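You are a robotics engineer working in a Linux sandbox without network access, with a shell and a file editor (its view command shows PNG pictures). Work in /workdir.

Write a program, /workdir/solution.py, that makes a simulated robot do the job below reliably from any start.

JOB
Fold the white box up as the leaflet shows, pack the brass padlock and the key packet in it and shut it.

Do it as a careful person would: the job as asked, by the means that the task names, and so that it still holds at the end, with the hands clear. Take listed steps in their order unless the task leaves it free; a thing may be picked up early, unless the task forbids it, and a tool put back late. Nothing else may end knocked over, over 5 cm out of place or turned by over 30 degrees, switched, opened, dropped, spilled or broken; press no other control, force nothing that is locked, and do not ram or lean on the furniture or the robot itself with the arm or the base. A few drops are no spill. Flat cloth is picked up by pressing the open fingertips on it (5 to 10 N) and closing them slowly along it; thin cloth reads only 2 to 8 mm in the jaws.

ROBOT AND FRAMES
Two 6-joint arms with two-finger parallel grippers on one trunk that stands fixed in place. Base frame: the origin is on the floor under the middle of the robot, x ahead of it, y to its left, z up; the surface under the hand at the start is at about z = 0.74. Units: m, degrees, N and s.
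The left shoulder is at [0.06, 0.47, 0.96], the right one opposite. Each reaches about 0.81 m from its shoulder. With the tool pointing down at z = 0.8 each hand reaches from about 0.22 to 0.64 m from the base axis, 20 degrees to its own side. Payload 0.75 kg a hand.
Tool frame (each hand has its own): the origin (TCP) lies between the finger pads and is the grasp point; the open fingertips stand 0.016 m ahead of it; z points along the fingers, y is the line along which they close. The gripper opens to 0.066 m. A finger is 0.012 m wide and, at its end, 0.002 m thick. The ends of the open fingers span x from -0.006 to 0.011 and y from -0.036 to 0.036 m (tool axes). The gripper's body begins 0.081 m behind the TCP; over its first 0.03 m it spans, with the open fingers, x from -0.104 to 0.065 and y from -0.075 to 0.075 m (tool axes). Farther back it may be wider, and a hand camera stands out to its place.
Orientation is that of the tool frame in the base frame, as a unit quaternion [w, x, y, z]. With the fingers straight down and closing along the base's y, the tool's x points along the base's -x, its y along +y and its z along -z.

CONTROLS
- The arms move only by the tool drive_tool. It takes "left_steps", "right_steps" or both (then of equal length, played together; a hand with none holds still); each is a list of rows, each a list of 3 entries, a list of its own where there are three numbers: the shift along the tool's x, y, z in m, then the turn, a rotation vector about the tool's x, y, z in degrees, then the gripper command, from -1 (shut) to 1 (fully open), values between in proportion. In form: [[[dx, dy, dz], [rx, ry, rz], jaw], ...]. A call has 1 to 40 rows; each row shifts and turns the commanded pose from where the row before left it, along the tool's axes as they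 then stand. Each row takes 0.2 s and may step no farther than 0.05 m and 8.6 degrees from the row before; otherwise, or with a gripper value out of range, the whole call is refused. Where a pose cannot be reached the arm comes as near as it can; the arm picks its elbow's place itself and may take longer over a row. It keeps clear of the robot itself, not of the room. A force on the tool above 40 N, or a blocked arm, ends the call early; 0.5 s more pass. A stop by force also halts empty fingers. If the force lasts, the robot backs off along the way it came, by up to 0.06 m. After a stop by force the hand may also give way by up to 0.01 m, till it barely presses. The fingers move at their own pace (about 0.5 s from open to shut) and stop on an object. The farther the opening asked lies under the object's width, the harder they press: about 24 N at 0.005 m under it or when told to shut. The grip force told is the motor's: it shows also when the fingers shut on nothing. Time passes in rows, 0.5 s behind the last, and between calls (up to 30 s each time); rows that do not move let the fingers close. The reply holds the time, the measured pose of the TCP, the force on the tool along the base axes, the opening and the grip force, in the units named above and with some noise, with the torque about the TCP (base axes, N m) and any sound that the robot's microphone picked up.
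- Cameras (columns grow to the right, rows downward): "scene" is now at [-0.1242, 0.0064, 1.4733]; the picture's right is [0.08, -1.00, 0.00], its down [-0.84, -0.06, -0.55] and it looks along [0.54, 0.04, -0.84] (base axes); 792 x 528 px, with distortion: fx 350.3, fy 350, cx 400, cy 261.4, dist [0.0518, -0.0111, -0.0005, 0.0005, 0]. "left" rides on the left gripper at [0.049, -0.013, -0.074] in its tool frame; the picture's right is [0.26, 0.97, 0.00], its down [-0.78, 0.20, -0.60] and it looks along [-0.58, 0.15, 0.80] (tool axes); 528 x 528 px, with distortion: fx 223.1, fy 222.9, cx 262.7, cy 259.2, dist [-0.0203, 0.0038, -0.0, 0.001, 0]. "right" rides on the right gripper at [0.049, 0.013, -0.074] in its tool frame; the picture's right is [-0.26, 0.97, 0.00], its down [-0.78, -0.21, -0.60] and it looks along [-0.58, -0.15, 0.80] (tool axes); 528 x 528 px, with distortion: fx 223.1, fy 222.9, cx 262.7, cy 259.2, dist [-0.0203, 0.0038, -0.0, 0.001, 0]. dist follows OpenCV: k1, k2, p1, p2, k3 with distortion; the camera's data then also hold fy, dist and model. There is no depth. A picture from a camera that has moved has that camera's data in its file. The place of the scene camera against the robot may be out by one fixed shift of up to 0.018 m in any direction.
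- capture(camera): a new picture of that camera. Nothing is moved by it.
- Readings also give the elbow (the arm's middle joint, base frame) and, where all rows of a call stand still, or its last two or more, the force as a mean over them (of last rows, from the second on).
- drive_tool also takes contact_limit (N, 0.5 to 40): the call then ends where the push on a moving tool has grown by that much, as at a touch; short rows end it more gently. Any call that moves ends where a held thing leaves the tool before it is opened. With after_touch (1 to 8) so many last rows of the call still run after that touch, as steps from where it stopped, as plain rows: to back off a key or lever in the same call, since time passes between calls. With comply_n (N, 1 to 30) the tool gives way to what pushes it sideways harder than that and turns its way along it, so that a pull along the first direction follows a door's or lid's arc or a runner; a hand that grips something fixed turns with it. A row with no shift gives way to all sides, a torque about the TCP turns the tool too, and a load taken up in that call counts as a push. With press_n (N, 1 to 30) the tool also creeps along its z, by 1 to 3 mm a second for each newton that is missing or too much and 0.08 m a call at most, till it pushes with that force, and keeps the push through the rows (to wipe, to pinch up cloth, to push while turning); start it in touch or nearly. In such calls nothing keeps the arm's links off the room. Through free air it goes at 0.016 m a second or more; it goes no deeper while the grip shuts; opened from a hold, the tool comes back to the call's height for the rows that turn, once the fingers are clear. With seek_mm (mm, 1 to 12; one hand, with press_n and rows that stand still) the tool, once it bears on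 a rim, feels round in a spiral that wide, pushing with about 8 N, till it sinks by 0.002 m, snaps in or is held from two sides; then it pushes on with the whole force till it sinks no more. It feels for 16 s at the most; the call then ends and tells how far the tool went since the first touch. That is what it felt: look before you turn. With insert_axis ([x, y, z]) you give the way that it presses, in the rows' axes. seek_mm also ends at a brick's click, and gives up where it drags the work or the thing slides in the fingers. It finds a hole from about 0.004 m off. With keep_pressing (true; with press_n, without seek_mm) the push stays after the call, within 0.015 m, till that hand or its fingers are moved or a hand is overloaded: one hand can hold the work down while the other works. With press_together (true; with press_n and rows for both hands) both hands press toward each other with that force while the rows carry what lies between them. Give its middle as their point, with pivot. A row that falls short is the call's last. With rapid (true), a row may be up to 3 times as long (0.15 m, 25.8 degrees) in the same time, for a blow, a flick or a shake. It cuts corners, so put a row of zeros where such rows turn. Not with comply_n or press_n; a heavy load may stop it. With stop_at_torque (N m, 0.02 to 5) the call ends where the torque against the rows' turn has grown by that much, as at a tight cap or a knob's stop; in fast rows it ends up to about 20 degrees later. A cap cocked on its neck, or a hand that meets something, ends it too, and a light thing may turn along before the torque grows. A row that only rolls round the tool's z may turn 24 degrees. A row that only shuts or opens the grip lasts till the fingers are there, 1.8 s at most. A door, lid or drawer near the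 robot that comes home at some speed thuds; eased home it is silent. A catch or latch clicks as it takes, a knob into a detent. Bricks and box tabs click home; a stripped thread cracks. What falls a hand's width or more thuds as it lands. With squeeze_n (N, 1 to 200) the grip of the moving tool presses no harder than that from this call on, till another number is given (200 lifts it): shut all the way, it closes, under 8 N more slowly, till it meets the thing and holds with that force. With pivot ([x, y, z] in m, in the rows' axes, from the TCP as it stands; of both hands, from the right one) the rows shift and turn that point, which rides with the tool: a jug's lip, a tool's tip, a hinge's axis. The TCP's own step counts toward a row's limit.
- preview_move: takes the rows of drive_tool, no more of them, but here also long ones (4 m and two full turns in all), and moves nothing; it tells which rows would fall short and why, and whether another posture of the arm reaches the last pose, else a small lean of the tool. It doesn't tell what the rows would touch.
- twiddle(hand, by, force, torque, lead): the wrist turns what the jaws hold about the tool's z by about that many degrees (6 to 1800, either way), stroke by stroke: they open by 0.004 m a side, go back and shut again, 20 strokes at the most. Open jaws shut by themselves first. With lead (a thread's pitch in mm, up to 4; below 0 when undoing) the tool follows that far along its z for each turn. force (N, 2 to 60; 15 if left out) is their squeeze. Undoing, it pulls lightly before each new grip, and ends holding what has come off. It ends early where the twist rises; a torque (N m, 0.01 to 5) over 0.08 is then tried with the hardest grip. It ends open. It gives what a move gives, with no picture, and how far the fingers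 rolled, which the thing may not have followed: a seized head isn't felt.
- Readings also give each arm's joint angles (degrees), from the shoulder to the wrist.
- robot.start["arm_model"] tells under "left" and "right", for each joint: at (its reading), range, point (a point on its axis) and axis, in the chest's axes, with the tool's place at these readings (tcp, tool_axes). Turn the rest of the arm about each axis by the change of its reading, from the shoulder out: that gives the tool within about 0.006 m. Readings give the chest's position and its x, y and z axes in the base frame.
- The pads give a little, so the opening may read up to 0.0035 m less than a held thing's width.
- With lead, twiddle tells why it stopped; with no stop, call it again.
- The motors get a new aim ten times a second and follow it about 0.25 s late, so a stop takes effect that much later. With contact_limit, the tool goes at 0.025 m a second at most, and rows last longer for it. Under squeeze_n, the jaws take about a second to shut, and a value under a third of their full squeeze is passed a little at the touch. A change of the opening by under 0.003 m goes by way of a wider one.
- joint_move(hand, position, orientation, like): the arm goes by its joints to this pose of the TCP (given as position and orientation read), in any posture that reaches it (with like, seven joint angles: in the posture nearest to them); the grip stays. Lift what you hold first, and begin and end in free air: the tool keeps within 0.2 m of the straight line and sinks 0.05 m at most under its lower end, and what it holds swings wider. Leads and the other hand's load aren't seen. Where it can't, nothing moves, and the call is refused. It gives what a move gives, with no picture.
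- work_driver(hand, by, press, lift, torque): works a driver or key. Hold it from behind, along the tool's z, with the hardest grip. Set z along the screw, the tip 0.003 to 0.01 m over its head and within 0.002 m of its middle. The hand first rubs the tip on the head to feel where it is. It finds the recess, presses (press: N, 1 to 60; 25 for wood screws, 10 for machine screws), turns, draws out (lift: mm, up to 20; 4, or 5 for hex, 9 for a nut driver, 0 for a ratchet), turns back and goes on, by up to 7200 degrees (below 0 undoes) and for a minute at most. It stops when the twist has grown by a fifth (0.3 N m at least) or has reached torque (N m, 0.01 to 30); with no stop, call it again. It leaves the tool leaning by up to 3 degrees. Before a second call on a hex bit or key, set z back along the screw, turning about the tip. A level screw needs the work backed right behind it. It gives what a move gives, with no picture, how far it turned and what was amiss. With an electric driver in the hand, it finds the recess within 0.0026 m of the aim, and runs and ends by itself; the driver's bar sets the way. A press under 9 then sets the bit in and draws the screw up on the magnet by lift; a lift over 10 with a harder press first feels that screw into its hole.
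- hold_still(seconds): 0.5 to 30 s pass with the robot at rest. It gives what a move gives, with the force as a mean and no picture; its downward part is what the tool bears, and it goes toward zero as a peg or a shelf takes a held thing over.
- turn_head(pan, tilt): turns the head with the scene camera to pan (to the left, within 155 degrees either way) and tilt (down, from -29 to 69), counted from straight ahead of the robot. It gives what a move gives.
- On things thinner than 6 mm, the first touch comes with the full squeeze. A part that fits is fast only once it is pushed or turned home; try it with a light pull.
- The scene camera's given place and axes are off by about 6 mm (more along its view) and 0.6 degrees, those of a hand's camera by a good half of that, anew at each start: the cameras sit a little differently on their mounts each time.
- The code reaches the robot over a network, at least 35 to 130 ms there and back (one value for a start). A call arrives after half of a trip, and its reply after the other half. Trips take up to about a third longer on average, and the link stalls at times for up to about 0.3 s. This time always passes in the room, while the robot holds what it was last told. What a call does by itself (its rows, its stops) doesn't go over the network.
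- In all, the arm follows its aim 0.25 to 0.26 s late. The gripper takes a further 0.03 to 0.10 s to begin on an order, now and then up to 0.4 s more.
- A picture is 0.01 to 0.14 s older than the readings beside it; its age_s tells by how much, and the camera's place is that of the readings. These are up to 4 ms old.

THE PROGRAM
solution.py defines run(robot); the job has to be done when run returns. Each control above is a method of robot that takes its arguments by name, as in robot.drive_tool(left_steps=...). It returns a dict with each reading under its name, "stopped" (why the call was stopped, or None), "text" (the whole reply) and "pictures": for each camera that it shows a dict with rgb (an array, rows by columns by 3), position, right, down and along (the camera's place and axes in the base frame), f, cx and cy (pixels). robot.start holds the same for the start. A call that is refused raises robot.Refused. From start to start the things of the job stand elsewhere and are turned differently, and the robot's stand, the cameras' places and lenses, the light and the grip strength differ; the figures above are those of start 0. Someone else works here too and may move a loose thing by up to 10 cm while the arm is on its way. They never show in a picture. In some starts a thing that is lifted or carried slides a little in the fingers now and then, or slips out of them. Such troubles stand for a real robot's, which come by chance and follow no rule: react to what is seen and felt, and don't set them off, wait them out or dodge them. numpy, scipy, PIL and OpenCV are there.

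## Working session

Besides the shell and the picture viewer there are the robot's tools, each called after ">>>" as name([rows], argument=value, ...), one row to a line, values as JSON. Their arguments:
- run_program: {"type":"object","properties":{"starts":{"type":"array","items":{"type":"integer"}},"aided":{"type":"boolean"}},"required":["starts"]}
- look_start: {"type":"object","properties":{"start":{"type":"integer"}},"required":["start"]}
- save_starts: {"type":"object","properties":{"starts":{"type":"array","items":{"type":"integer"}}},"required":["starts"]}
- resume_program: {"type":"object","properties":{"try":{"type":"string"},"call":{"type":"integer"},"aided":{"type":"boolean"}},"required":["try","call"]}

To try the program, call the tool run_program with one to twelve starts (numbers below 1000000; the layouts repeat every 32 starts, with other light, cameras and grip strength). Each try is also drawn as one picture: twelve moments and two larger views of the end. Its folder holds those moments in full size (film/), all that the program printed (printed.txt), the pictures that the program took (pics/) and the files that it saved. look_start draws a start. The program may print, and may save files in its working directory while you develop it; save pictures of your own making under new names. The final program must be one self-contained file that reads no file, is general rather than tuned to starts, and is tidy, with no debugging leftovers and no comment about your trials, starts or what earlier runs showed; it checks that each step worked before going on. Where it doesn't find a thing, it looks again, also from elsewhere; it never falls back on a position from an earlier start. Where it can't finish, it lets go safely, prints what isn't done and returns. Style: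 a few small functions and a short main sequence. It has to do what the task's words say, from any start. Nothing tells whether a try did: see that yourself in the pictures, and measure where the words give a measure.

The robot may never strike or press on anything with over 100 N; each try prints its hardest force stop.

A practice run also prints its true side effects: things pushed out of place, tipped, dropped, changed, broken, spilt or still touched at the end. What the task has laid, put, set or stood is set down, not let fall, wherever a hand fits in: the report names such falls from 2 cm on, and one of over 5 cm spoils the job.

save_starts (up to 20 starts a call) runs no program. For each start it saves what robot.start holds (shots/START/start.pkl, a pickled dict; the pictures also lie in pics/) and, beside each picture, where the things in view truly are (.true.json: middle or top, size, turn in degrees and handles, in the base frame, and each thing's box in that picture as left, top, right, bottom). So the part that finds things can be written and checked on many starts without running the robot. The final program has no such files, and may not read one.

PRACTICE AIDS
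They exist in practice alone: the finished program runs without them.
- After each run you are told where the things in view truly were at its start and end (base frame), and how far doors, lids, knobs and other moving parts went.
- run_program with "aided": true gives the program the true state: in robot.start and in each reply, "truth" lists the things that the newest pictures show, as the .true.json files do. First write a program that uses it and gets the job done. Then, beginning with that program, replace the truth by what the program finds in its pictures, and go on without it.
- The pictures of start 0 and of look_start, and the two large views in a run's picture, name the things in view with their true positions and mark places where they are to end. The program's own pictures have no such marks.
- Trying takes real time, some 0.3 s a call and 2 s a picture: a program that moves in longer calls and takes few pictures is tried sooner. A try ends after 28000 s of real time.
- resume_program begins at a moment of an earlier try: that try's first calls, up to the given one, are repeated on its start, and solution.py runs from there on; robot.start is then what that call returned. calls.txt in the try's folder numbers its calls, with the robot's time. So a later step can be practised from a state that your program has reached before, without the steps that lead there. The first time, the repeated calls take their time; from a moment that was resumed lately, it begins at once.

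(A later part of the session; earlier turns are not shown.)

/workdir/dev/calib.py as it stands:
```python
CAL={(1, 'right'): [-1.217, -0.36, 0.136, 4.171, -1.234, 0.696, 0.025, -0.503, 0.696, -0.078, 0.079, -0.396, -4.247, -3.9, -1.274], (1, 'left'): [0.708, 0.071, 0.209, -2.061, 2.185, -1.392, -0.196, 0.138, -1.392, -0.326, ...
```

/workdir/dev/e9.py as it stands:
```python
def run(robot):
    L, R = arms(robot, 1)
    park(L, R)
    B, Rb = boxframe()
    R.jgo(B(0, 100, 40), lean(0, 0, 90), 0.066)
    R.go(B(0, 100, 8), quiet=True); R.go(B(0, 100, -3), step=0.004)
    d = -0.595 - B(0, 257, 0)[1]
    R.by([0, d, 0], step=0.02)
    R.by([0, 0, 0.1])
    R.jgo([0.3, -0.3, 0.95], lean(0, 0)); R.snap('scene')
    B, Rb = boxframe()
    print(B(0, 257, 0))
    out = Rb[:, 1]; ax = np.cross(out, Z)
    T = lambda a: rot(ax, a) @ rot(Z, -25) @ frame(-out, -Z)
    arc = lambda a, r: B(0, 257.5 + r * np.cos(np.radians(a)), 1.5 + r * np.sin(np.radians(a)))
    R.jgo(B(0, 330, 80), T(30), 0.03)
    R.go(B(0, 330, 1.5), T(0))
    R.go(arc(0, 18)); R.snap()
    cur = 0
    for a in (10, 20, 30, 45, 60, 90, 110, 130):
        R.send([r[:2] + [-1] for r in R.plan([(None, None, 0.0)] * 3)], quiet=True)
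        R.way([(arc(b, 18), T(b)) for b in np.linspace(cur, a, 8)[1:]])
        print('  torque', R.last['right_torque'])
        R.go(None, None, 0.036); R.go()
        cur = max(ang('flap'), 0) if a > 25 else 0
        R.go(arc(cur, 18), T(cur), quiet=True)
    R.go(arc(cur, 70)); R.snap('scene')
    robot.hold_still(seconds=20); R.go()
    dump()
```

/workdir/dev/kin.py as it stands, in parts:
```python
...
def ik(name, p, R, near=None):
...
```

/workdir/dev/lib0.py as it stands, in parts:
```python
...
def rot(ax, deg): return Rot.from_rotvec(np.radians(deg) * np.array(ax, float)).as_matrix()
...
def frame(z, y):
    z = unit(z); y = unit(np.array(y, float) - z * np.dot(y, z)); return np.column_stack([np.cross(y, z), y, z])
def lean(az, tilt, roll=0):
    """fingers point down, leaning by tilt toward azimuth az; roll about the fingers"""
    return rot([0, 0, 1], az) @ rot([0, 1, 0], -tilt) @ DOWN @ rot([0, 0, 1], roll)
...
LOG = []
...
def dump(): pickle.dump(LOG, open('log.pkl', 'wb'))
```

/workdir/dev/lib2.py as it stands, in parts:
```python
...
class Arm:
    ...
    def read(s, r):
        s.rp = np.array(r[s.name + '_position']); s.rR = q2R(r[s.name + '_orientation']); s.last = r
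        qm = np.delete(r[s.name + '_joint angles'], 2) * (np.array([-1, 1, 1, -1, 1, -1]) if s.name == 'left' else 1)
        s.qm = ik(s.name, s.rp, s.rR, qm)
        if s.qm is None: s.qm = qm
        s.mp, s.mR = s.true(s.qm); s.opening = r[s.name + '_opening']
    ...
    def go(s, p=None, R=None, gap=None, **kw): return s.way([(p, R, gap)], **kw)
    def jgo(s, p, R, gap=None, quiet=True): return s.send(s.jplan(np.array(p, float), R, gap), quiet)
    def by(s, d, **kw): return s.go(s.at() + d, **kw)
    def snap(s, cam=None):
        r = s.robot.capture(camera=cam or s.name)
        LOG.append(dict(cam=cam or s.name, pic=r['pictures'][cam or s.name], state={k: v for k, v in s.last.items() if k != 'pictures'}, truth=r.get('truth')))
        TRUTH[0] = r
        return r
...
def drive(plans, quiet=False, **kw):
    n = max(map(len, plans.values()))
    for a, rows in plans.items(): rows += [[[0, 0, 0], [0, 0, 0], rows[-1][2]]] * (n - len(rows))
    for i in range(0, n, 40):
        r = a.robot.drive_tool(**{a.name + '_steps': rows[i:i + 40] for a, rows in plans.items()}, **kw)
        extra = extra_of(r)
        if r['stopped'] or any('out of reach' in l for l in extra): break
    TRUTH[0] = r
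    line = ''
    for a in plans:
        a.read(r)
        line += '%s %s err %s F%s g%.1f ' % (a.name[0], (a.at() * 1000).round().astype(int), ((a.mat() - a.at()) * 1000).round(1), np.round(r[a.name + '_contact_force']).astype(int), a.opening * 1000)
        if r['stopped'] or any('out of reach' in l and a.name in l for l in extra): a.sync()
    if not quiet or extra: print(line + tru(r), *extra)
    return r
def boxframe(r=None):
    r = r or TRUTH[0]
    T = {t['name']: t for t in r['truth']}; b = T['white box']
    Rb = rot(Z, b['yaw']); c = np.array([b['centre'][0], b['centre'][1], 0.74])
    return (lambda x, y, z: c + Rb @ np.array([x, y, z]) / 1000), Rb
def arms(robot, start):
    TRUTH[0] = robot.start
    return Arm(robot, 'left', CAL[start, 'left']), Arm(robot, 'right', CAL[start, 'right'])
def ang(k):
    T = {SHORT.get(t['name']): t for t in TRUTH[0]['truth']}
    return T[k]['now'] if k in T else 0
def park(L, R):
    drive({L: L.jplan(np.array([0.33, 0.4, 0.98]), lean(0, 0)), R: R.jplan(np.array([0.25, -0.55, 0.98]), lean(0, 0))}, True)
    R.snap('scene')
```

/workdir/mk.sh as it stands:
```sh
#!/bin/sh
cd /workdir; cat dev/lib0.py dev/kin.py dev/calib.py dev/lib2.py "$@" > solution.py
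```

```bash
cd /workdir; python3 - <<'E'
for f in ('lib0','kin'): exec(open(f'dev/{f}.py').read())
h=np.array([0.36,-0.595,0.7415]); out=rot(Z,-7)@-Y; ax=np.cross(out,Z)
for yaw in (-25,-10):
 for sg in (1,-1):
  print(yaw,sg)
  for a in (0,30,60,90,130):
    R=rot(ax,a)@rot(Z,yaw)@frame(-out,sg*Z); p=h+rot(ax,a)@out*0.018-R[:,2]*0.016
    print('  ',a,ik('right',p,R).round())
E
```

```text
-25 1
   0 [-61.  65. 100.  62.  97. -77.]
   30 [-58.  45. 116.  60.  72. -85.]
   60 [-48.  26. 133.  66.  43. -93.]
   90 [ -29.   14.  145.  107.    9. -127.]
   130 [   6.   26.  146. -106.   43.  106.]
-25 -1
   0 [-61.  65. 100.  62.  97. 103.]
   30 [-58.  45. 116.  60.  72.  95.]
   60 [-48.  26. 133.  66.  43.  87.]
   90 [-29.  14. 145. 107.   9.  53.]
   130 [   6.   26.  146. -106.   43.  -74.]
-10 1
   0 [-56.  68.  88.  53. 105. -71.]
   30 [-53.  47. 106.  47.  78. -73.]
   60 [-43.  27. 122.  42.  49. -67.]
   90 [-25.  16. 134.   9.  21. -25.]
   130 [  5.  26. 135. -72.  43.  74.]
-10 -1
   0 [-56.  68.  88.  53. 105. 109.]
   30 [-53.  47. 106.  47.  78. 107.]
   60 [-43.  27. 122.  42.  49. 113.]
   90 [-25.  16. 134.   9.  21. 155.]
   130 [   5.   26.  135.  -72.   43. -106.]
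```

```bash
cd /workdir; sed -i 's/rot(Z, -25) @ frame(-out, -Z)/rot(Z, 3) @ frame(-out, Z)/; s/R.by(\[0, d, 0\]/R.by([-0.045, d, 0]/' dev/e9.py; sed -e 's/^    print(B(0, 257, 0))/    B0=B; B=lambda x,y,z: B0(x,y,z)+[-0.045,d,0]/' dev/e9.py > tmp/e.py; ./mk.sh tmp/e.py; python3 dev/mock.py 1; ./mk.sh dev/e9.py
```

```text
ok rows 394
left [-38. -15.  90.   1.  74. -37.] [-15.   8. 118.   2.  82. -12.]
right [-55. -27.  60. -56.  30. -71.] [ 51.  77. 130.  42. 121. 129.]
```

```bash
cd /workdir; python3 - <<'E'
s=open('dev/e9.py').read()
s=s.replace("R.go(B(0, 330, 1.5), T(0))","R.go(B(0, 315, 40), T(15), quiet=True); R.go(B(0, 315, 6), T(12))").replace("R.go(arc(0, 18)); R.snap()\n    cur = 0","R.go(arc(10, 18), T(10)); R.snap()\n    cur = 10").replace("cur = max(ang('flap'), 0) if a > 25 else 0","cur = max(ang('flap'), 10)")
open('dev/e9.py','w').write(s)
E
sed -e 's/^    print(B(0, 257, 0))/    B0=B; B=lambda x,y,z: B0(x,y,z)+[-0.045,d,0]/' dev/e9.py > tmp/e.py; ./mk.sh tmp/e.py; python3 dev/mock.py 1; ./mk.sh dev/e9.py
```

```text
ok rows 363
left [-38. -15.  90.   1.  74. -37.] [-15.   8. 118.   2.  82. -12.]
right [-55. -27.  60. -56.  30. -71.] [ 51.  67. 130.  39. 112. 129.]
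```

>>> run_program(starts=[1], aided=true)

```text
start 1: the program ran to its end; ended at 140 s after 58 calls; force stops 12, the hardest at 47 N; side effects: none; picture: runs/020_start1/film.png
truly, at the start (base frame, m): white box middle [0.422, -0.065, 0.741], turned 173.0 degrees; brass padlock middle [0.492, 0.198, 0.748], turned 16.0 degrees; white box inside top [0.422, -0.066, 0.743], turned 173.0 degrees; key packet middle [0.41, 0.216, 0.748], turned 3.0 degrees; white box right side middle [0.31, -0.051, 0.741], turned to -0.0 degrees (shut 90.0, open 0.0); white box inner wall middle [0.441, 0.092, 0.741], turned to -0.0 degrees (shut 90.0, open 0.0); white box right back ear middle [0.298, -0.148, 0.741], turned to 0.0 degrees (shut 90.0, open 0.0); white box right front ear middle [0.322, 0.046, 0.741], turned to -0.0 degrees (shut 90.0, open 0.0); white box back wall middle [0.41, -0.162, 0.741], turned to -0.0 degrees (shut 90.0, open 0.0); white box wall top middle [0.438, 0.063, 0.741], turned to -0.0 degrees (shut 90.0, open 0.0); white box front wall middle [0.434, 0.033, 0.741], turned to -0.0 degrees (shut 90.0, open 0.0); white box right lid wing middle [0.298, -0.245, 0.741], turned to 0.0 degrees (shut 90.0, open 0.0); white box left side middle [0.535, -0.078, 0.741], turned to -0.0 degrees (shut 90.0, open 0.0); white box lid middle [0.399, -0.254, 0.741], turned to 0.0 degrees (shut 90.0, open 0.0); white box left back ear middle [0.523, -0.175, 0.741], turned to 0.0 degrees (shut 90.0, open 0.0); white box left front ear middle [0.546, 0.019, 0.741], turned to -0.0 degrees (shut 90.0, open 0.0)
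truly, at the end (base frame, m): white box middle [0.389, -0.254, 0.742], turned 179.0 degrees; brass padlock middle [0.492, 0.198, 0.748], turned 16.0 degrees; white box inside top [0.388, -0.256, 0.743], turned 179.0 degrees; key packet middle [0.41, 0.216, 0.748], turned 3.0 degrees; white box lid flap middle [0.385, -0.534, 0.742], turned to -0.3 degrees (shut 90.0, open 0.0); white box lid middle [0.386, -0.445, 0.742], turned to 0.0 degrees (shut 90.0, open 0.0); white box left lid wing middle [0.488, -0.45, 0.742], turned to 0.4 degrees (shut 90.0, open 0.0); white box right lid wing middle [0.284, -0.447, 0.742], turned to 0.4 degrees (shut 90.0, open 0.0); white box back wall middle [0.387, -0.352, 0.742], turned to 0.1 degrees (shut 90.0, open 0.0); white box left back ear middle [0.5, -0.353, 0.742], turned to 0.1 degrees (shut 90.0, open 0.0); white box right back ear middle [0.274, -0.35, 0.742], turned to 0.2 degrees (shut 90.0, open 0.0); lever key middle [0.366, 0.577, 0.781], turned -90.0 degrees; cover screw middle [0.363, 0.607, 0.765], turned 90.0 degrees; white box left side middle [0.502, -0.255, 0.742], turned to 0.1 degrees (shut 90.0, open 0.0); white box right side middle [0.275, -0.253, 0.742], turned to 0.1 degrees (shut 90.0, open 0.0); white box front wall middle [0.39, -0.156, 0.742], turned to -0.0 degrees (shut 90.0, open 0.0)
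truly, parts that move: white box right side turns from 90 (shut) to 0 (open) degrees: -0 at the start, -0 to 0.1 on the way, 0.1 at the end; white box inner wall turns from 90 (shut) to 0 (open) degrees: -0 at the start, -0 to -0 on the way, -0 at the end; white box right back ear turns from 90 (shut) to 0 (open) degrees: 0 at the start, 0 to 0.2 on the way, 0.2 at the end; white box right front ear turns from 90 (shut) to 0 (open) degrees: -0 at the start, -0 to -0 on the way, -0 at the end; white box back wall turns from 90 (shut) to 0 (open) degrees: -0 at the start, -0.1 to 0.1 on the way, 0.1 at the end; white box wall top turns from 90 (shut) to 0 (open) degrees: -0 at the start, -0 to -0 on the way, 0 at the end; white box front wall turns from 90 (shut) to 0 (open) degrees: -0 at the start, -0 to -0 on the way, -0 at the end; white box right lid wing turns from 90 (shut) to 0 (open) degrees: 0 at the start, 0 to 0.4 on the way, 0.4 at the end
.5 19.3] F[ 2 -4  6] g33.1 box [0.388, -0.259, 0.742] 179.0 t0 rw=0.4 lw=0.5 stopped in row 10 (right hand): the force on the tool passed its limit at 44 N (the readings are from after the stop); the commanded pose is now the measured one
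r [ 383 -516  760] err [ 0.  -1.9 -4.1] F[ 8 -1 -5] g0.0 box [0.388, -0.258, 0.742] 179.0 t0 rw=0.4 lw=0.5
  torque [0.06, 0.13, -0.06]
r [ 383 -516  760] err [-0.1 -2.2 -4. ] F[ 8  0 -6] g35.9 box [0.388, -0.258, 0.742] 179.0 t0 rw=0.4 lw=0.5
r [ 383 -516  760] err [-0.1 -2.2 -3.9] F[ 8 -1 -6] g35.9 box [0.388, -0.258, 0.742] 179.0 t0 rw=0.4 lw=0.5
r [ 382 -534  745] err [-1.6 -2.5 19. ] F[ 7 -5 -4] g31.7 box [0.388, -0.258, 0.742] 179.0 t0 rw=0.4 lw=0.5 stopped in row 16 (right hand): the force on the tool passed its limit at 45 N (the readings are from after the stop); the commanded pose is now the measured one
r [ 383 -510  758] err [-1.9 -3.2 -5. ] F[-7 -2  3] g0.0 box [0.388, -0.258, 0.742] 179.0 t0 rw=0.4 lw=0.4
  torque [0.24, -0.21, 0.07]
r [ 383 -510  758] err [-1.4 -4.5 -4.9] F[-7  0  3] g35.9 box [0.388, -0.258, 0.742] 179.0 t0 rw=0.4 lw=0.4
r [ 383 -510  758] err [-1.2 -4.5 -4.9] F[-6 -1  3] g35.9 box [0.388, -0.258, 0.742] 179.0 t0 rw=0.4 lw=0.4
r [ 382 -534  745] err [-1.3  0.4 16. ] F[ 5 -4  1] g29.5 box [0.388, -0.258, 0.742] 179.0 t0 rw=0.4 lw=0.4 stopped in row 20 (right hand): the force on the tool passed its limit at 41 N (the readings are from after the stop); the commanded pose is now the measured one
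r [ 383 -505  755] err [-1.2 -3.7 -2.4] F[-8 -3  4] g0.0 box [0.388, -0.258, 0.742] 179.0 t0 rw=0.4 lw=0.4
  torque [0.33, -0.11, 0.06]
r [ 383 -505  755] err [-0.9 -7.6  0.3] F[-7 -3 10] g34.0 box [0.388, -0.258, 0.742] 179.0 t0 rw=0.4 lw=0.4 flap=0.6
r [ 383 -505  755] err [-0.9 -7.6  0.3] F[-7 -4  9] g34.0 box [0.388, -0.258, 0.742] 179.0 t0 rw=0.4 lw=0.4 flap=0.6
r [ 382 -534  745] err [-2.1  0.8 19.8] F[ 2 -3  6] g33.0 box [0.389, -0.254, 0.742] 179.0 t0 rw=0.4 lw=0.4 stopped in row 24 (right hand): the force on the tool passed its limit at 46 N (the readings are from after the stop); the commanded pose is now the measured one
r [ 381 -585  754] err [ 4.  20.6  9.8] F[ 4 -5 -4] g29.0 box [0.389, -0.254, 0.742] 179.0 t0 rw=0.4 lw=0.4 stopped in row 3 (right hand): the force on the tool passed its limit at 40 N (the readings are from after the stop); the commanded pose is now the measured one
r [ 385 -565  763] err [-0.4  8.9  1.8] F[ 2 -2  3] g33.4 box [0.389, -0.254, 0.742] 179.0 t0 rw=0.4 lw=0.4
```

```bash
cd /workdir; cat runs/020*/printed.txt | cut -c1-170 | head -24
```

```text
r [ 410 -164  737] err [0.4 4.  5.9] F[-2 -3 15] g65.0 box [0.423, -0.064, 0.741] 173.0 t0 
r [ 365 -439  737] err [ 8.1 16.   7.1] F[ 7  7 11] g65.7 box [0.387, -0.256, 0.742] 179.0 t0 rw=0.4 lw=0.4 flap=0.5
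r [ 365 -439  837] err [-2.5  2.9 -1. ] F[ 0  0 -7] g66.1 box [0.387, -0.259, 0.742] 179.0 t0 rw=0.4 lw=0.5 flap=0.5
[ 0.38251473 -0.51596086  0.74      ]
r [ 382 -574  746] err [-1.   3.9 19.6] F[ 5 -5  4] g27.5 box [0.387, -0.259, 0.742] 179.0 t0 rw=0.4 lw=0.5 flap=0.5 stopped in row 2 (right hand): the force on the tool 
r [ 382 -534  745] err [  2.8 -36.3  19.7] F[-4  3  0] g26.4 box [0.387, -0.259, 0.742] 179.0 t0 rw=0.4 lw=0.5 flap=0.5 stopped in row 3 (right hand): the force on the to
r [ 382 -534  745] err [  1.8 -25.9   8.1] F[  3 -17  22] g0.0 box [0.387, -0.259, 0.742] 179.0 t0 rw=0.4 lw=0.5 flap=0.5
  torque [-0.67, 0.25, 0.22]
r [ 382 -534  745] err [  1.8 -24.8  17.9] F[-2  3  4] g15.9 box [0.387, -0.259, 0.742] 179.0 t0 rw=0.4 lw=0.5 flap=0.5 stopped in row 1 (right hand): the force on the to
r [ 384 -559  763] err [ 0.5 -0.7  7.8] F[-6  2 17] g31.7 box [0.387, -0.259, 0.742] 179.0 t0 rw=0.4 lw=0.5 flap=0.5
r [ 382 -534  745] err [  2.9 -25.4  26.3] F[-2  1  1] g32.1 box [0.387, -0.259, 0.742] 179.0 t0 rw=0.4 lw=0.5 flap=0.5 stopped in row 2 (right hand): the force on the to
r [ 382 -533  748] err [ 0.1 -6.1 -2.4] F[ 7 -8 -4] g0.0 box [0.386, -0.254, 0.742] 179.0 t0 rw=0.4 lw=0.5
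  torque [0.27, -0.01, 0.03]
r [ 382 -533  748] err [ 0.8 -1.2 12.1] F[-4 -1 25] g30.0 box [0.386, -0.254, 0.742] 179.0 t0 rw=0.4 lw=0.5 flap=-0.4
r [ 382 -533  748] err [ 0.8 -1.2 12.1] F[-4 -1 25] g30.0 box [0.386, -0.254, 0.742] 179.0 t0 rw=0.4 lw=0.5 flap=-0.4
r [ 382 -534  745] err [ 0.2 -1.5 20.6] F[ 1 -4  6] g32.9 box [0.386, -0.254, 0.742] 179.0 t0 rw=0.4 lw=0.5 flap=-0.4 stopped in row 2 (right hand): the force on the tool
r [ 382 -532  750] err [-0.4 -1.1 -5.3] F[ 8 -5 -8] g0.0 box [0.386, -0.254, 0.742] 179.0 t0 rw=0.4 lw=0.5
  torque [0.34, 0.1, 0.09]
r [ 382 -532  750] err [0.5 6.4 8. ] F[-3  1 18] g31.3 box [0.387, -0.254, 0.742] 179.0 t0 rw=0.4 lw=0.5
r [ 382 -532  750] err [0.5 6.4 8. ] F[-1  1 18] g31.4 box [0.387, -0.254, 0.742] 179.0 t0 rw=0.4 lw=0.5
r [ 382 -534  745] err [ 0.1  4.9 18.9] F[ 6 -4 -5] g29.8 box [0.387, -0.254, 0.742] 179.0 t0 rw=0.4 lw=0.5 flap=-0.4 stopped in row 4 (right hand): the force on the tool
r [ 382 -529  754] err [-1.3 -2.4 -5.1] F[ 8 -6 -8] g0.0 box [0.387, -0.254, 0.742] 179.0 t0 rw=0.4 lw=0.5
  torque [0.32, 0.12, 0.04]
r [ 382 -529  754] err [0.8 3.5 2.5] F[4 0 7] g34.0 box [0.388, -0.256, 0.742] 179.0 t0 rw=0.4 lw=0.5
```

```bash
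cd /workdir; python3 - <<'E'
s=open('dev/e9.py').read()
old=s[s.index("    R.jgo(B(0, 100, 40)"):s.index("    R.by([0, 0, 0.1])")]
new="""    for i in range(3):
        B, Rb = boxframe()
        d = -0.597 - B(0, 257, 0)[1]
        if abs(d) < 0.003: break
        R.jgo(B(0, 60, 40), lean(0, 0, 90), 0.066)
        R.go(B(0, 60, 8), quiet=True); R.go(B(0, 60, 0), step=0.004)
        R.by([-0.045 if i == 0 else 0, d, 0], step=0.02)
        R.by([0, 0, 0.03], quiet=True)
"""
s=s.replace(old,new).replace("R.go(None, None, 0.036); R.go()","R.go(None, None, 0.036, quiet=True); R.go()").replace("        print('  torque', R.last['right_torque'])\n","")
s=s.replace("    print(B(0, 257, 0))","    print(B(0, 257, 0))\n    if abs(B(0, 257, 0)[1] + 0.597) > 0.008: return")
open('dev/e9.py','w').write(s)
E
./mk.sh dev/e9.py
```

```text
(no output)
```

>>> run_program(starts=[1], aided=true)

```text
start 1: the program ran to its end; ended at 33 s after 20 calls; force stops 0; side effects: none; picture: runs/021_start1/film.png
truly, at the start (base frame, m): white box middle [0.422, -0.065, 0.741], turned 173.0 degrees; brass padlock middle [0.492, 0.198, 0.748], turned 16.0 degrees; white box inside top [0.422, -0.066, 0.743], turned 173.0 degrees; key packet middle [0.41, 0.216, 0.748], turned 3.0 degrees; white box right side middle [0.31, -0.051, 0.741], turned to -0.0 degrees (shut 90.0, open 0.0); white box inner wall middle [0.441, 0.092, 0.741], turned to -0.0 degrees (shut 90.0, open 0.0); white box right back ear middle [0.298, -0.148, 0.741], turned to 0.0 degrees (shut 90.0, open 0.0); white box right front ear middle [0.322, 0.046, 0.741], turned to -0.0 degrees (shut 90.0, open 0.0); white box back wall middle [0.41, -0.162, 0.741], turned to -0.0 degrees (shut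 90.0, open 0.0); white box wall top middle [0.438, 0.063, 0.741], turned to -0.0 degrees (shut 90.0, open 0.0); white box front wall middle [0.434, 0.033, 0.741], turned to -0.0 degrees (shut 90.0, open 0.0); white box right lid wing middle [0.298, -0.245, 0.741], turned to 0.0 degrees (shut 90.0, open 0.0); white box left side middle [0.535, -0.078, 0.741], turned to -0.0 degrees (shut 90.0, open 0.0); white box lid middle [0.399, -0.254, 0.741], turned to 0.0 degrees (shut 90.0, open 0.0); white box left back ear middle [0.523, -0.175, 0.741], turned to 0.0 degrees (shut 90.0, open 0.0); white box left front ear middle [0.546, 0.019, 0.741], turned to -0.0 degrees (shut 90.0, open 0.0)
truly, at the end (base frame, m): white box middle [0.386, -0.323, 0.742], turned -171.0 degrees; brass padlock middle [0.492, 0.198, 0.748], turned 16.0 degrees; white box inside top [0.386, -0.325, 0.743], turned -171.0 degrees; key packet middle [0.41, 0.216, 0.748], turned 3.0 degrees; white box right side middle [0.274, -0.341, 0.742], turned to 0.1 degrees (shut 90.0, open 0.0); white box right front ear middle [0.26, -0.244, 0.742], turned to 0.2 degrees (shut 90.0, open 0.0); white box front wall middle [0.371, -0.226, 0.742], turned to -0.0 degrees (shut 90.0, open 0.0); white box wall top middle [0.367, -0.197, 0.741], turned to 0.0 degrees (shut 90.0, open 0.0); white box right back ear middle [0.289, -0.437, 0.742], turned to 0.1 degrees (shut 90.0, open 0.0); white box inner wall middle [0.362, -0.168, 0.742], turned to 0.0 degrees (shut 90.0, open 0.0); white box back wall middle [0.401, -0.42, 0.742], turned to 0.0 degrees (shut 90.0, open 0.0); lever key middle [0.366, 0.577, 0.781], turned -90.0 degrees; white box left side middle [0.498, -0.306, 0.742], turned to 0.4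 degrees (shut 90.0, open 0.0); white box left front ear middle [0.483, -0.21, 0.742], turned to -0.0 degrees (shut 90.0, open 0.0); cover screw middle [0.363, 0.607, 0.765], turned 90.0 degrees; white box right lid wing middle [0.315, -0.531, 0.742], turned to 0.3 degrees (shut 90.0, open 0.0)
truly, parts that move: white box right side turns from 90 (shut) to 0 (open) degrees: -0 at the start, -0 to 0.1 on the way, 0.1 at the end; white box inner wall turns from 90 (shut) to 0 (open) degrees: -0 at the start, -0 to -0 on the way, 0 at the end; white box right back ear turns from 90 (shut) to 0 (open) degrees: 0 at the start, 0 to 0.1 on the way, 0.1 at the end; white box right front ear turns from 90 (shut) to 0 (open) degrees: -0 at the start, -0 to 0.2 on the way, 0.2 at the end; white box back wall turns from 90 (shut) to 0 (open) degrees: -0 at the start, -0 to 0.1 on the way, 0 at the end; white box wall top turns from 90 (shut) to 0 (open) degrees: -0 at the start, -0 to -0 on the way, 0 at the end; white box front wall turns from 90 (shut) to 0 (open) degrees: -0 at the start, -0 to -0 on the way, -0 at the end; white box right lid wing turns from 90 (shut) to 0 (open) degrees: 0 at the start, 0 to 0.4 on the way, 0.3 at the end
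r [ 415 -125  740] err [-2.2  3.   3.1] F[-9 -8 10] g65.6 box [0.422, -0.065, 0.741] 173.0 t0 
r [ 370 -401  740] err [ 4.7 11.   3.4] F[7 4 1] g65.8 box [0.39, -0.206, 0.742] -179.0 t0 rw=0.4
r [ 390 -267  740] err [0.4 3.6 2.7] F[ 0  0 14] g65.1 box [0.39, -0.207, 0.741] -179.0 t0 
r [ 390 -400  740] err [ 2.9 11.8  3.5] F[8 5 2] g65.9 box [0.384, -0.288, 0.742] -173.0 t0 lw=0.4
r [ 391 -349  740] err [-0.4  4.1  2.9] F[-3 -1 19] g65.8 box [0.384, -0.289, 0.741] -173.0 t0 lw=0.4
r [ 391 -401  740] err [ 3.5 13.2  3.9] F[6 6 8] g66.0 box [0.386, -0.322, 0.741] -171.0 t0 L=0.4 lw=0.4
r [ 391 -401  870] err [-2.   1.1 -1.6] F[ 0  0 -8] g66.0 box [0.386, -0.323, 0.742] -171.0 t0 L=0.4 lw=0.4
[ 0.42620366 -0.5768359   0.74      ]
```

```bash
cd /workdir; tail -3 runs/021*/calls.txt; python3 - <<'E'
s=open('dev/e9.py').read()
s=s.replace("    park(L, R)\n","    R.snap('scene')\n").replace("range(3):\n        B, Rb","range(5):\n        B, Rb").replace("R.by([-0.045 if i == 0 else 0, d, 0], step=0.02)","R.by([-0.05 if i == 0 else 0, d * 1.3 - 0.008, 0], step=0.02, quiet=True)").replace("R.go(B(0, 60, 0), step=0.004)","R.go(B(0, 60, 0), step=0.004, quiet=True)").replace("if abs(d) < 0.003","if d > -0.003")
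s=s.replace("    if abs(B(0, 257, 0)[1] + 0.597) > 0.008: return","    if B(0, 257, 0)[1] + 0.597 > 0.008: return").replace("rot(Z, 3) @ frame","rot(Z, -8) @ frame")
open('dev/e9.py','w').write(s)
E
./mk.sh dev/e9.py
```

```text
18 29.6 s drive_tool
19 33.0 s drive_tool
20 33.1 s capture
```

>>> resume_program(try="021_start1", call=19, aided=true)

```text
start 1: the program ran to its end; ended at 156 s after 68 calls; force stops 0; side effects: pk box on the floor; picture: runs/022_start1/film.png
truly, at the start (base frame, m): white box middle [0.422, -0.065, 0.741], turned 173.0 degrees; brass padlock middle [0.492, 0.198, 0.748], turned 16.0 degrees; white box inside top [0.422, -0.066, 0.743], turned 173.0 degrees; key packet middle [0.41, 0.216, 0.748], turned 3.0 degrees; white box right side middle [0.31, -0.051, 0.741], turned to -0.0 degrees (shut 90.0, open 0.0); white box inner wall middle [0.441, 0.092, 0.741], turned to -0.0 degrees (shut 90.0, open 0.0); white box right back ear middle [0.298, -0.148, 0.741], turned to 0.0 degrees (shut 90.0, open 0.0); white box right front ear middle [0.322, 0.046, 0.741], turned to -0.0 degrees (shut 90.0, open 0.0); white box back wall middle [0.41, -0.162, 0.741], turned to -0.0 degrees (shut 90.0, open 0.0); white box wall top middle [0.438, 0.063, 0.741], turned to -0.0 degrees (shut 90.0, open 0.0); white box front wall middle [0.434, 0.033, 0.741], turned to -0.0 degrees (shut 90.0, open 0.0); white box right lid wing middle [0.298, -0.245, 0.741], turned to 0.0 degrees (shut 90.0, open 0.0); white box left side middle [0.535, -0.078, 0.741], turned to -0.0 degrees (shut 90.0, open 0.0); white box lid middle [0.399, -0.254, 0.741], turned to 0.0 degrees (shut 90.0, open 0.0); white box left back ear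 middle [0.523, -0.175, 0.741], turned to 0.0 degrees (shut 90.0, open 0.0); white box left front ear middle [0.546, 0.019, 0.741], turned to -0.0 degrees (shut 90.0, open 0.0)
truly, at the end (base frame, m): white box middle [0.2, -0.82, 0.002], turned 76.0 degrees; brass padlock middle [0.492, 0.198, 0.748], turned 16.0 degrees; key packet middle [0.41, 0.216, 0.748], turned 3.0 degrees; lever key middle [0.366, 0.577, 0.781], turned -90.0 degrees; cover screw middle [0.363, 0.607, 0.765], turned 90.0 degrees; lock cover middle [0.463, 0.713, 0.747], turned -93.0 degrees; deadbolt middle [0.364, 0.743, 0.749], turned -86.0 degrees
truly, parts that move: white box right side turns from 90 (shut) to 0 (open) degrees: -0 at the start, -0 to 0.6 on the way, 0.1 at the end; white box inner wall turns from 90 (shut) to 0 (open) degrees: -0 at the start, -0 to 1 on the way, 1 at the end; white box right back ear turns from 90 (shut) to 0 (open) degrees: 0 at the start, 0 to 1.3 on the way, 0.8 at the end; white box right front ear turns from 90 (shut) to 0 (open) degrees: -0 at the start, -0 to 0.4 on the way, 0.4 at the end; white box back wall turns from 90 (shut) to 0 (open) degrees: -0 at the start, -3 to 0.4 on the way, -0.5 at the end; white box wall top turns from 90 (shut) to 0 (open) degrees: -0 at the start, -0 to 0.8 on the way, 0.8 at the end; white box front wall turns from 90 (shut) to 0 (open) degrees: -0 at the start, -0.6 to 0.3 on the way, -0.5 at the end; white box right lid wing turns from 90 (shut) to 0 (open) degrees: 0 at the start, 0 to 0.9 on the way, 0.9 at the end
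-0.8  5.8 -2.7] F[ 5 -2 -1] g35.5 box [0.403, -0.364, 0.743] -176.0 t1 rb=0.5 B=-0.8 lid=-1.5 rw=0.9 lw=0.5 flap=-6.9
r [ 425 -614  745] err [-1.6  3.8 -2.5] F[-10   8   7] g36.0 box [0.413, -0.548, 0.964] -180.0 t73 rb=0.5 B=-1.9 lid=-2.1 rw=0.9 lw=0.5 flap=-6.9 right hand out of reach, approached as far as the arm can: row 10 (row 10: joint 2 at its end (1 is at the shoulder); short by 0.003 m and 4.0 degrees)
r [ 423 -596  760] err [-1.1  1.4 -2.9] F[10 -3 -6] g0.0 box [0.406, -0.376, 0.742] -177.0 t0 L=0.5 rb=0.4 rw=0.9 lw=0.5 flap=-6.7
r [ 423 -596  760] err [-0.7  1.2 -2.1] F[ 7 -3 -6] g36.1 box [0.406, -0.376, 0.742] -177.0 t0 L=0.5 rb=0.4 rw=0.9 lw=0.5 flap=-6.7
r [ 425 -614  745] err [-1.1  2.1 -0.8] F[-10   8   7] g36.3 box [0.414, -0.527, 0.945] -180.0 t66 L=0.5 rb=0.4 B=-2.5 lid=-2.8 rw=0.9 lw=0.5 flap=-6.7 right hand out of reach, approached as far as the arm can: row 16 (row 16: joint 2 at its end (1 is at the shoulder); short by 0.003 m and 4.0 degrees)
r [ 422 -590  758] err [-2.3 -0.2 -2.7] F[ 2 -1  2] g0.1 box [0.409, -0.523, 0.742] -177.0 t0 L=0.4 rf=0.4 rb=0.9 F=-0.6 T=0.8 B=-2.9 lid=-2.7 rw=0.9 lw=0.5
r [ 422 -590  758] err [-3.5 -0.3 -3.8] F[0 0 3] g36.1 box [0.409, -0.523, 0.742] -177.0 t0 L=0.4 rf=0.4 rb=0.9 F=-0.6 T=0.8 B=-2.9 lid=-2.7 rw=0.9 lw=0.5
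r [ 425 -614  745] err [-2.2  3.7 -1.6] F[-10  10   7] g36.1 box [0.402, -0.601, 0.766] -177.0 t78 L=0.4 rf=0.4 rb=0.8 F=-0.5 T=0.8 I=1.0 B=-0.5 lid=-0.5 lw=0.5 right hand out of reach, approached as far as the arm can: row 20 (row 20: joint 2 at its end (1 is at the shoulder); short by 0.003 m and 3.0 degrees)
r [ 423 -610  743] err [ 0.2 -0.7  0.1] F[-10   8   6] g0.0 box [0.197, -0.658, 0.179] 138.0 t103  heard: thud
r [ 421 -585  755] err [-0.6 -2.3 -0.9] F[ 1 -1  3] g0.0 box [0.2, -0.82, 0.002] 76.0 t180  heard: thud
r [ 421 -585  755] err [-1.1 -2.6 -1. ] F[ 2 -1  2] g35.3 box [0.2, -0.82, 0.002] 76.0 t180 
r [ 425 -614  745] err [ 0.   3.2 -0.2] F[-10   9   7] g35.9 box [0.2, -0.82, 0.002] 76.0 t180  right hand out of reach, approached as far as the arm can: row 24 (row 24: joint 2 at its end (1 is at the shoulder); short by 0.003 m and 4.0 degrees)
r [ 432 -664  754] err [-7.4 51.8 -8.9] F[-7  6  5] g35.9 box [0.2, -0.82, 0.002] 76.0 t180  right hand out of reach, approached as far as the arm can: row 1 (row 1: joint 2 at its end (1 is at the shoulder); short by 0.016 m and 1.0 degrees)
r [ 425 -612  745] err [-0.4 -0.8 -0.2] F[-2  3  3] g35.9 box [0.2, -0.82, 0.002] 76.0 t180
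```

```bash
cd /workdir; cat runs/022*/printed.txt | sed -e 's/rw=[-0-9.]* //; s/lw=[-0-9.]* *//; s/right hand out of.*/OOR/' | cut -c1-170 | head -24
```

```text
r [ 394 -412  870] err [1.6 3.5 1.6] F[-1  1 -7] g65.9 box [0.387, -0.341, 0.741] -172.0 t0 L=0.4 
[ 0.42276749 -0.59549889  0.74      ]
r [ 431 -653  746] err [ 5.3 10.7 31.2] F[-7  6  7] g29.9 box [0.387, -0.341, 0.741] -172.0 t0 L=0.4 flap=0.5 OOR
r [ 425 -614  745] err [  8.6 -24.4  25.9] F[ 3 -3  1] g29.9 box [0.387, -0.341, 0.741] -172.0 t0 L=0.4 flap=0.5 OOR
r [ 425 -614  745] err [  5.8 -17.9  20.7] F[ 4 -4  1] g0.1 box [0.387, -0.341, 0.741] -172.0 t0 L=0.4 flap=0.5 OOR
r [ 431 -631  765] err [ 0.1  0.4 -0.3] F[ 2 -3  2] g35.8 box [0.387, -0.341, 0.742] -172.0 t0 L=0.4 
r [ 425 -614  745] err [  3.6 -12.6  14.9] F[ 8 -9  0] g35.1 box [0.388, -0.337, 0.748] -172.0 t2 L=0.4 B=-1.0 lid=-2.7 flap=-8.4 OOR
r [ 425 -613  748] err [ 0.5 -4.9  4.2] F[ 1 -2  1] g0.1 box [0.388, -0.336, 0.742] -172.0 t0 L=0.4 OOR
r [ 426 -618  752] err [-0.7 -2.5  2.1] F[ 2 -4  4] g34.4 box [0.39, -0.342, 0.783] -173.0 t5 L=0.4 B=-2.6 lid=-4.9 flap=-18.5
r [ 425 -614  745] err [-0.3 -6.6  9.4] F[ 6 -9  3] g34.4 box [0.39, -0.342, 0.784] -173.0 t5 L=0.4 B=-2.6 lid=-4.9 flap=-18.5 OOR
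r [ 425 -611  750] err [-2.5  4.6 -5. ] F[ 9 -9  0] g0.0 box [0.386, -0.336, 0.743] -172.0 t1 R=0.5 rb=1.2 flap=-5.8
r [ 425 -611  750] err [1.4 4.4 5.9] F[ 5 -5  9] g33.7 box [0.389, -0.338, 0.756] -172.0 t4 R=0.5 rb=1.2 B=-2.3 lid=-4.2 flap=-17.3
r [ 425 -614  745] err [-3.2  4.8 -2.3] F[-8  7  7] g35.9 box [0.399, -0.52, 0.988] -179.0 t69 R=0.5 rb=1.1 B=-1.5 lid=-1.6 flap=-8.5 OOR
r [ 422 -609  742] err [ 0.  -0.9  2.8] F[-7  5 10] g0.2 box [0.402, -0.337, 0.744] -176.0 t1 L=-0.4 rb=0.5 F=-0.6 B=0.4 lid=-0.5 flap=-11.0 heard: thud
r [ 425 -609  754] err [-1.8  2.8 -3.9] F[10 -7 -8] g0.2 box [0.402, -0.337, 0.742] -176.0 t0 L=-0.4 rb=0.5 B=0.4 flap=-6.5
r [ 425 -609  754] err [-0.4  3.6  0.5] F[ 3 -2  0] g34.9 box [0.403, -0.34, 0.749] -176.0 t2 R=0.6 L=-0.4 rb=0.5 B=-1.7 lid=-3.2 flap=-13.9
r [ 425 -614  745] err [-0.3 -1.2  1.6] F[-7  5  8] g35.9 box [0.406, -0.407, 0.91] -178.0 t36 R=0.6 L=-0.4 rb=0.5 B=-2.3 lid=-4.5 flap=-15.1 OOR
r [ 425 -615  746] err [ 0.8  2.9 -0.2] F[0 0 6] g0.1 box [0.403, -0.361, 0.745] -176.0 t1 L=-0.6 rb=0.5 F=-0.5 B=-0.8 lid=-2.3 flap=-9.9 heard: thud
r [ 424 -605  757] err [-1.9  4.6 -6. ] F[10 -6 -6] g0.1 box [0.403, -0.36, 0.742] -176.0 t0 L=-0.5 rb=0.5 F=-0.4 flap=-7.0
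r [ 424 -605  757] err [-0.8  5.8 -2.7] F[ 5 -2 -1] g35.5 box [0.403, -0.364, 0.743] -176.0 t1 rb=0.5 B=-0.8 lid=-1.5 flap=-6.9
r [ 425 -614  745] err [-1.6  3.8 -2.5] F[-10   8   7] g36.0 box [0.413, -0.548, 0.964] -180.0 t73 rb=0.5 B=-1.9 lid=-2.1 flap=-6.9 OOR
r [ 423 -596  760] err [-1.1  1.4 -2.9] F[10 -3 -6] g0.0 box [0.406, -0.376, 0.742] -177.0 t0 L=0.5 rb=0.4 flap=-6.7
r [ 423 -596  760] err [-0.7  1.2 -2.1] F[ 7 -3 -6] g36.1 box [0.406, -0.376, 0.742] -177.0 t0 L=0.5 rb=0.4 flap=-6.7
r [ 425 -614  745] err [-1.1  2.1 -0.8] F[-10   8   7] g36.3 box [0.414, -0.527, 0.945] -180.0 t66 L=0.5 rb=0.4 B=-2.5 lid=-2.8 flap=-6.7 OOR
```

View /workdir/runs/022_start1/film.png

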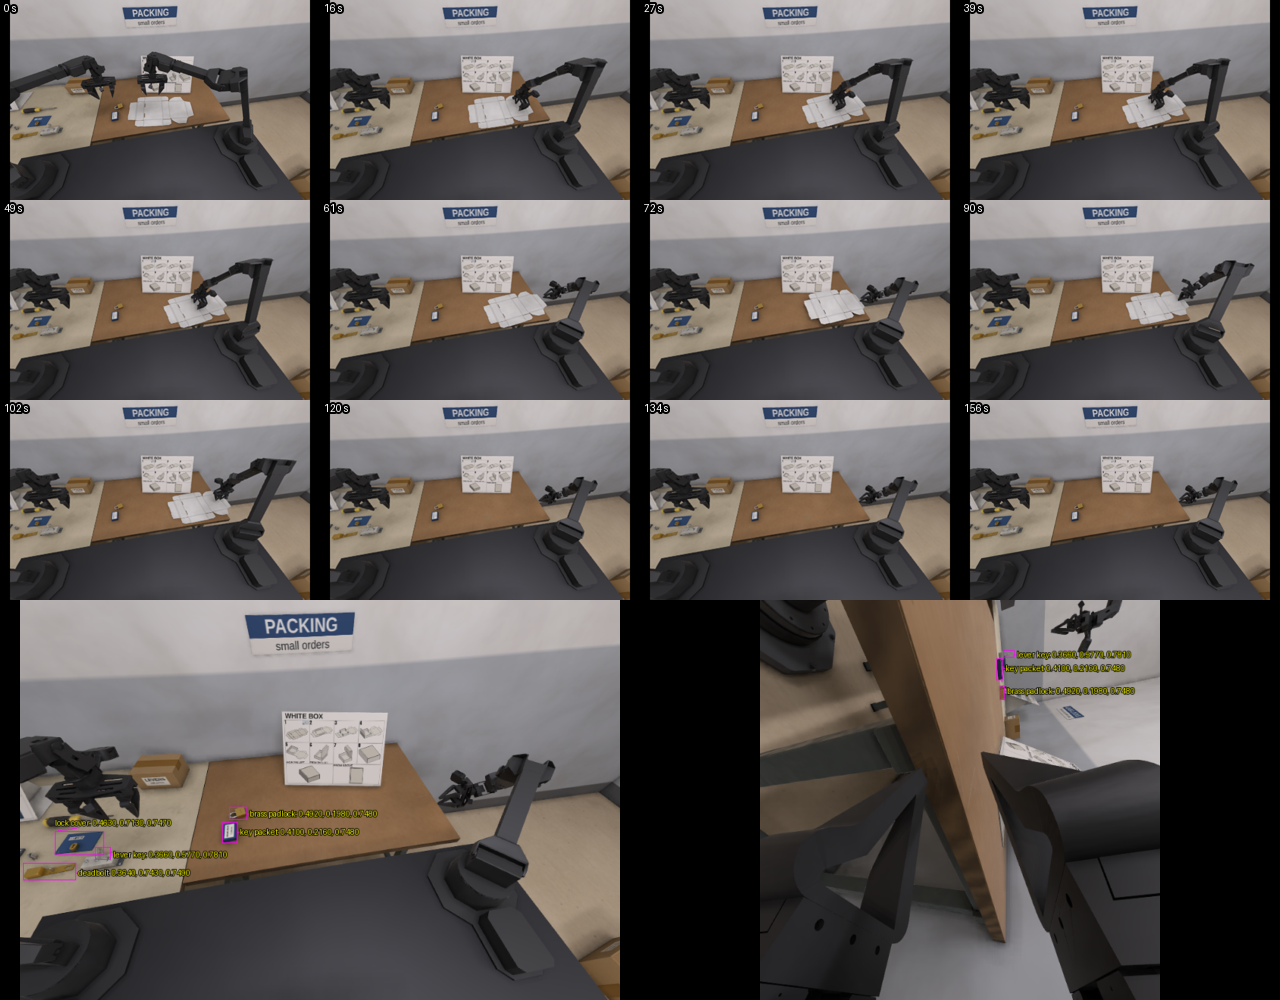

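```bash
cd /workdir
python3 - <<'E'
s=open('/workdir/dev/lib2.py').read()
s=s.replace("        a.read(r)\n        line +=","        a.read(r)\n        LOG.append(dict(arm=a.name, q=a.q.copy(), lead=a.lead.copy(), qm=a.qm.copy(), state={k: v for k, v in r.items() if k != 'pictures'}, stop=bool(extra)))\n        line +=")
open('/workdir/dev/lib2.py','w').write(s)
E
cat > dev/e10.py <<'E'
def run(robot):
    L, R = arms(robot, 23)
    park(L, R)
    for A, p, Rt in ((R, [0.42, -0.45, 0.74], lean(0, 0, 90)), (R, [0.45, -0.43, 0.74], lean(60, 25, 0)), (L, [0.5, 0.3, 0.74], lean(-40, 10, 0))):
        p = np.array(p)
        A.jgo(p + [0, 0, 0.05], Rt, 0.0)
        A.go(p + [0, 0, 0.004], quiet=True)
        A.go(p + [0, 0, -0.008], step=0.004, quiet=True)
        for d in ([0.01, 0], [0.02, 0], [0.035, 0], [0, 0], [-0.015, 0], [-0.035, 0], [0, 0], [0, 0.015], [0, 0.035], [0, 0], [0, -0.015], [0, -0.035]):
            A.go(p + [d[0], d[1], -0.008], step=0.004, quiet=True)
        A.by([0, 0, 0.04], quiet=True)
        for d in np.vstack([np.eye(3), -np.eye(3)]): A.by(d * 0.02, step=0.005, quiet=True)
    dump()
E
./mk.sh dev/e10.py; python3 dev/mock.py 23
```

```text
ok rows 378
left [-45. -12.  86.  -9.  34. -45.] [-13.  44. 115.  -0.  92.  34.]
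right [ -20.  -26.   57.   -4.   30. -122.] [ 51.  35. 127.  55.  95.  95.]
```

>>> run_program(starts=[23])

```text
start 23: the program ran to its end; ended at 116 s after 68 calls; force stops 31, the hardest at 49 N; side effects: none; picture: runs/023_start23/film.png
truly, at the start (base frame, m): white box middle [0.424, -0.049, 0.741], turned -173.0 degrees; brass padlock middle [0.382, 0.335, 0.748], turned -17.0 degrees; white box inside top [0.424, -0.051, 0.743], turned -173.0 degrees; key packet middle [0.422, 0.204, 0.748], turned -35.0 degrees; white box right side middle [0.312, -0.062, 0.741], turned to -0.0 degrees (shut 90.0, open 0.0); white box right front ear middle [0.3, 0.034, 0.741], turned to -0.0 degrees (shut 90.0, open 0.0); white box right back ear middle [0.323, -0.159, 0.741], turned to 0.0 degrees (shut 90.0, open 0.0); white box front wall middle [0.413, 0.048, 0.741], turned to -0.0 degrees (shut 90.0, open 0.0); white box back wall middle [0.436, -0.147, 0.741], turned to -0.0 degrees (shut 90.0, open 0.0); white box wall top middle [0.409, 0.078, 0.741], turned to -0.0 degrees (shut 90.0, open 0.0); white box inner wall middle [0.406, 0.107, 0.741], turned to -0.0 degrees (shut 90.0, open 0.0); white box left side middle [0.536, -0.036, 0.741], turned to -0.0 degrees (shut 90.0, open 0.0); white box right lid wing middle [0.345, -0.254, 0.741], turned to 0.0 degrees (shut 90.0, open 0.0); white box left front ear middle [0.525, 0.061, 0.741], turned to -0.0 degrees (shut 90.0, open 0.0); white box lid middle [0.446, -0.239, 0.741], turned to -0.0 degrees (shut 90.0, open 0.0); white box left back ear middle [0.548, -0.133, 0.741], turned to 0.0 degrees (shut 90.0, open 0.0)
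truly, at the end (base frame, m): white box middle [0.424, -0.049, 0.741], turned -173.0 degrees; brass padlock middle [0.382, 0.335, 0.748], turned -17.0 degrees; white box inside top [0.424, -0.051, 0.743], turned -173.0 degrees; key packet middle [0.422, 0.204, 0.748], turned -35.0 degrees; white box lid flap middle [0.457, -0.327, 0.741], turned to 0.0 degrees (shut 90.0, open 0.0); white box lid middle [0.446, -0.239, 0.741], turned to -0.0 degrees (shut 90.0, open 0.0); white box right lid wing middle [0.345, -0.254, 0.741], turned to 0.0 degrees (shut 90.0, open 0.0); white box inner wall middle [0.406, 0.107, 0.741], turned to -0.0 degrees (shut 90.0, open 0.0); white box wall top middle [0.409, 0.078, 0.741], turned to -0.0 degrees (shut 90.0, open 0.0); white box left front ear middle [0.525, 0.061, 0.741], turned to -0.0 degrees (shut 90.0, open 0.0); white box left lid wing middle [0.548, -0.23, 0.741], turned to 0.0 degrees (shut 90.0, open 0.0); white box front wall middle [0.413, 0.048, 0.741], turned to -0.0 degrees (shut 90.0, open 0.0); white box back wall middle [0.436, -0.147, 0.741], turned to -0.0 degrees (shut 90.0, open 0.0); white box right back ear middle [0.323, -0.159, 0.741], turned to 0.0 degrees (shut 90.0, open 0.0); white box left back ear middle [0.548, -0.133, 0.741], turned to 0.0 degrees (shut 90.0, open 0.0); white box right front ear middle [0.3, 0.034, 0.741], turned to -0.0 degrees (shut 90.0, open 0.0)
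truly, parts that move: white box right side turns from 90 (shut) to 0 (open) degrees: -0 at the start, -0 to -0 on the way, -0 at the end; white box right front ear turns from 90 (shut) to 0 (open) degrees: -0 at the start, -0 to -0 on the way, -0 at the end; white box right back ear turns from 90 (shut) to 0 (open) degrees: 0 at the start, 0 to 0 on the way, 0 at the end; white box front wall turns from 90 (shut) to 0 (open) degrees: -0 at the start, -0 to -0 on the way, -0 at the end; white box back wall turns from 90 (shut) to 0 (open) degrees: -0 at the start, -0 to -0 on the way, -0 at the end; white box wall top turns from 90 (shut) to 0 (open) degrees: -0 at the start, -0 to -0 on the way, -0 at the end; white box inner wall turns from 90 (shut) to 0 (open) degrees: -0 at the start, -0 to -0 on the way, -0 at the end; white box left side turns from 90 (shut) to 0 (open) degrees: -0 at the start, -0 to -0 on the way, -0 at the end
ssed its limit at 40 N (the readings are from after the stop); the commanded pose is now the measured one
r [ 450 -465  732] err [-17.   33.6  11.7] F[ 2 -3  6] g0.2  stopped in row 7 (right hand): the force on the tool passed its limit at 40 N (the readings are from after the stop); the commanded pose is now the measured one
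l [500 300 732] err [-1.6 -3.  10. ] F[0 0 0] g0.0  stopped in row 3 (left hand): the force on the tool passed its limit at 49 N (the readings are from after the stop); the commanded pose is now the measured one
l [510 300 732] err [-10.9  -2.4   9.5] F[ 5 -1  6] g0.0  stopped in row 4 (left hand): the force on the tool passed its limit at 42 N (the readings are from after the stop); the commanded pose is now the measured one
l [520 300 732] err [-19.3  -2.    9.3] F[-10   3  15] g0.0  stopped in row 5 (left hand): the force on the tool passed its limit at 40 N (the readings are from after the stop); the commanded pose is now the measured one
l [535 300 732] err [-27.6  -2.3   9.5] F[10 -3  3] g0.0  stopped in row 6 (left hand): the force on the tool passed its limit at 40 N (the readings are from after the stop); the commanded pose is now the measured one
l [500 300 732] err [-23.5   0.1   9.1] F[ 3 -1  4] g0.0  stopped in row 7 (left hand): the force on the tool passed its limit at 40 N (the readings are from after the stop); the commanded pose is now the measured one
l [500 315 732] err [-23.4 -15.    8.8] F[ 6 -2  5] g0.0  stopped in row 7 (left hand): the force on the tool passed its limit at 40 N (the readings are from after the stop); the commanded pose is now the measured one
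l [500 335 732] err [-23.4 -35.1   8.7] F[4 0 5] g0.0  stopped in row 11 (left hand): the force on the tool passed its limit at 40 N (the readings are from after the stop); the commanded pose is now the measured one
l [500 300 732] err [-21.3  -0.2   8.7] F[ 6 -2  4] g0.0  stopped in row 6 (left hand): the force on the tool passed its limit at 40 N (the readings are from after the stop); the commanded pose is now the measured one
l [500 285 732] err [-16.   13.8   9.3] F[ 7 -2  3] g0.0  stopped in row 6 (left hand): the force on the tool passed its limit at 40 N (the readings are from after the stop); the commanded pose is now the measured one
l [500 265 732] err [-7.8 29.8  9.4] F[11 -4  3] g0.0  stopped in row 8 (left hand): the force on the tool passed its limit at 40 N (the readings are from after the stop); the commanded pose is now the measured one
```

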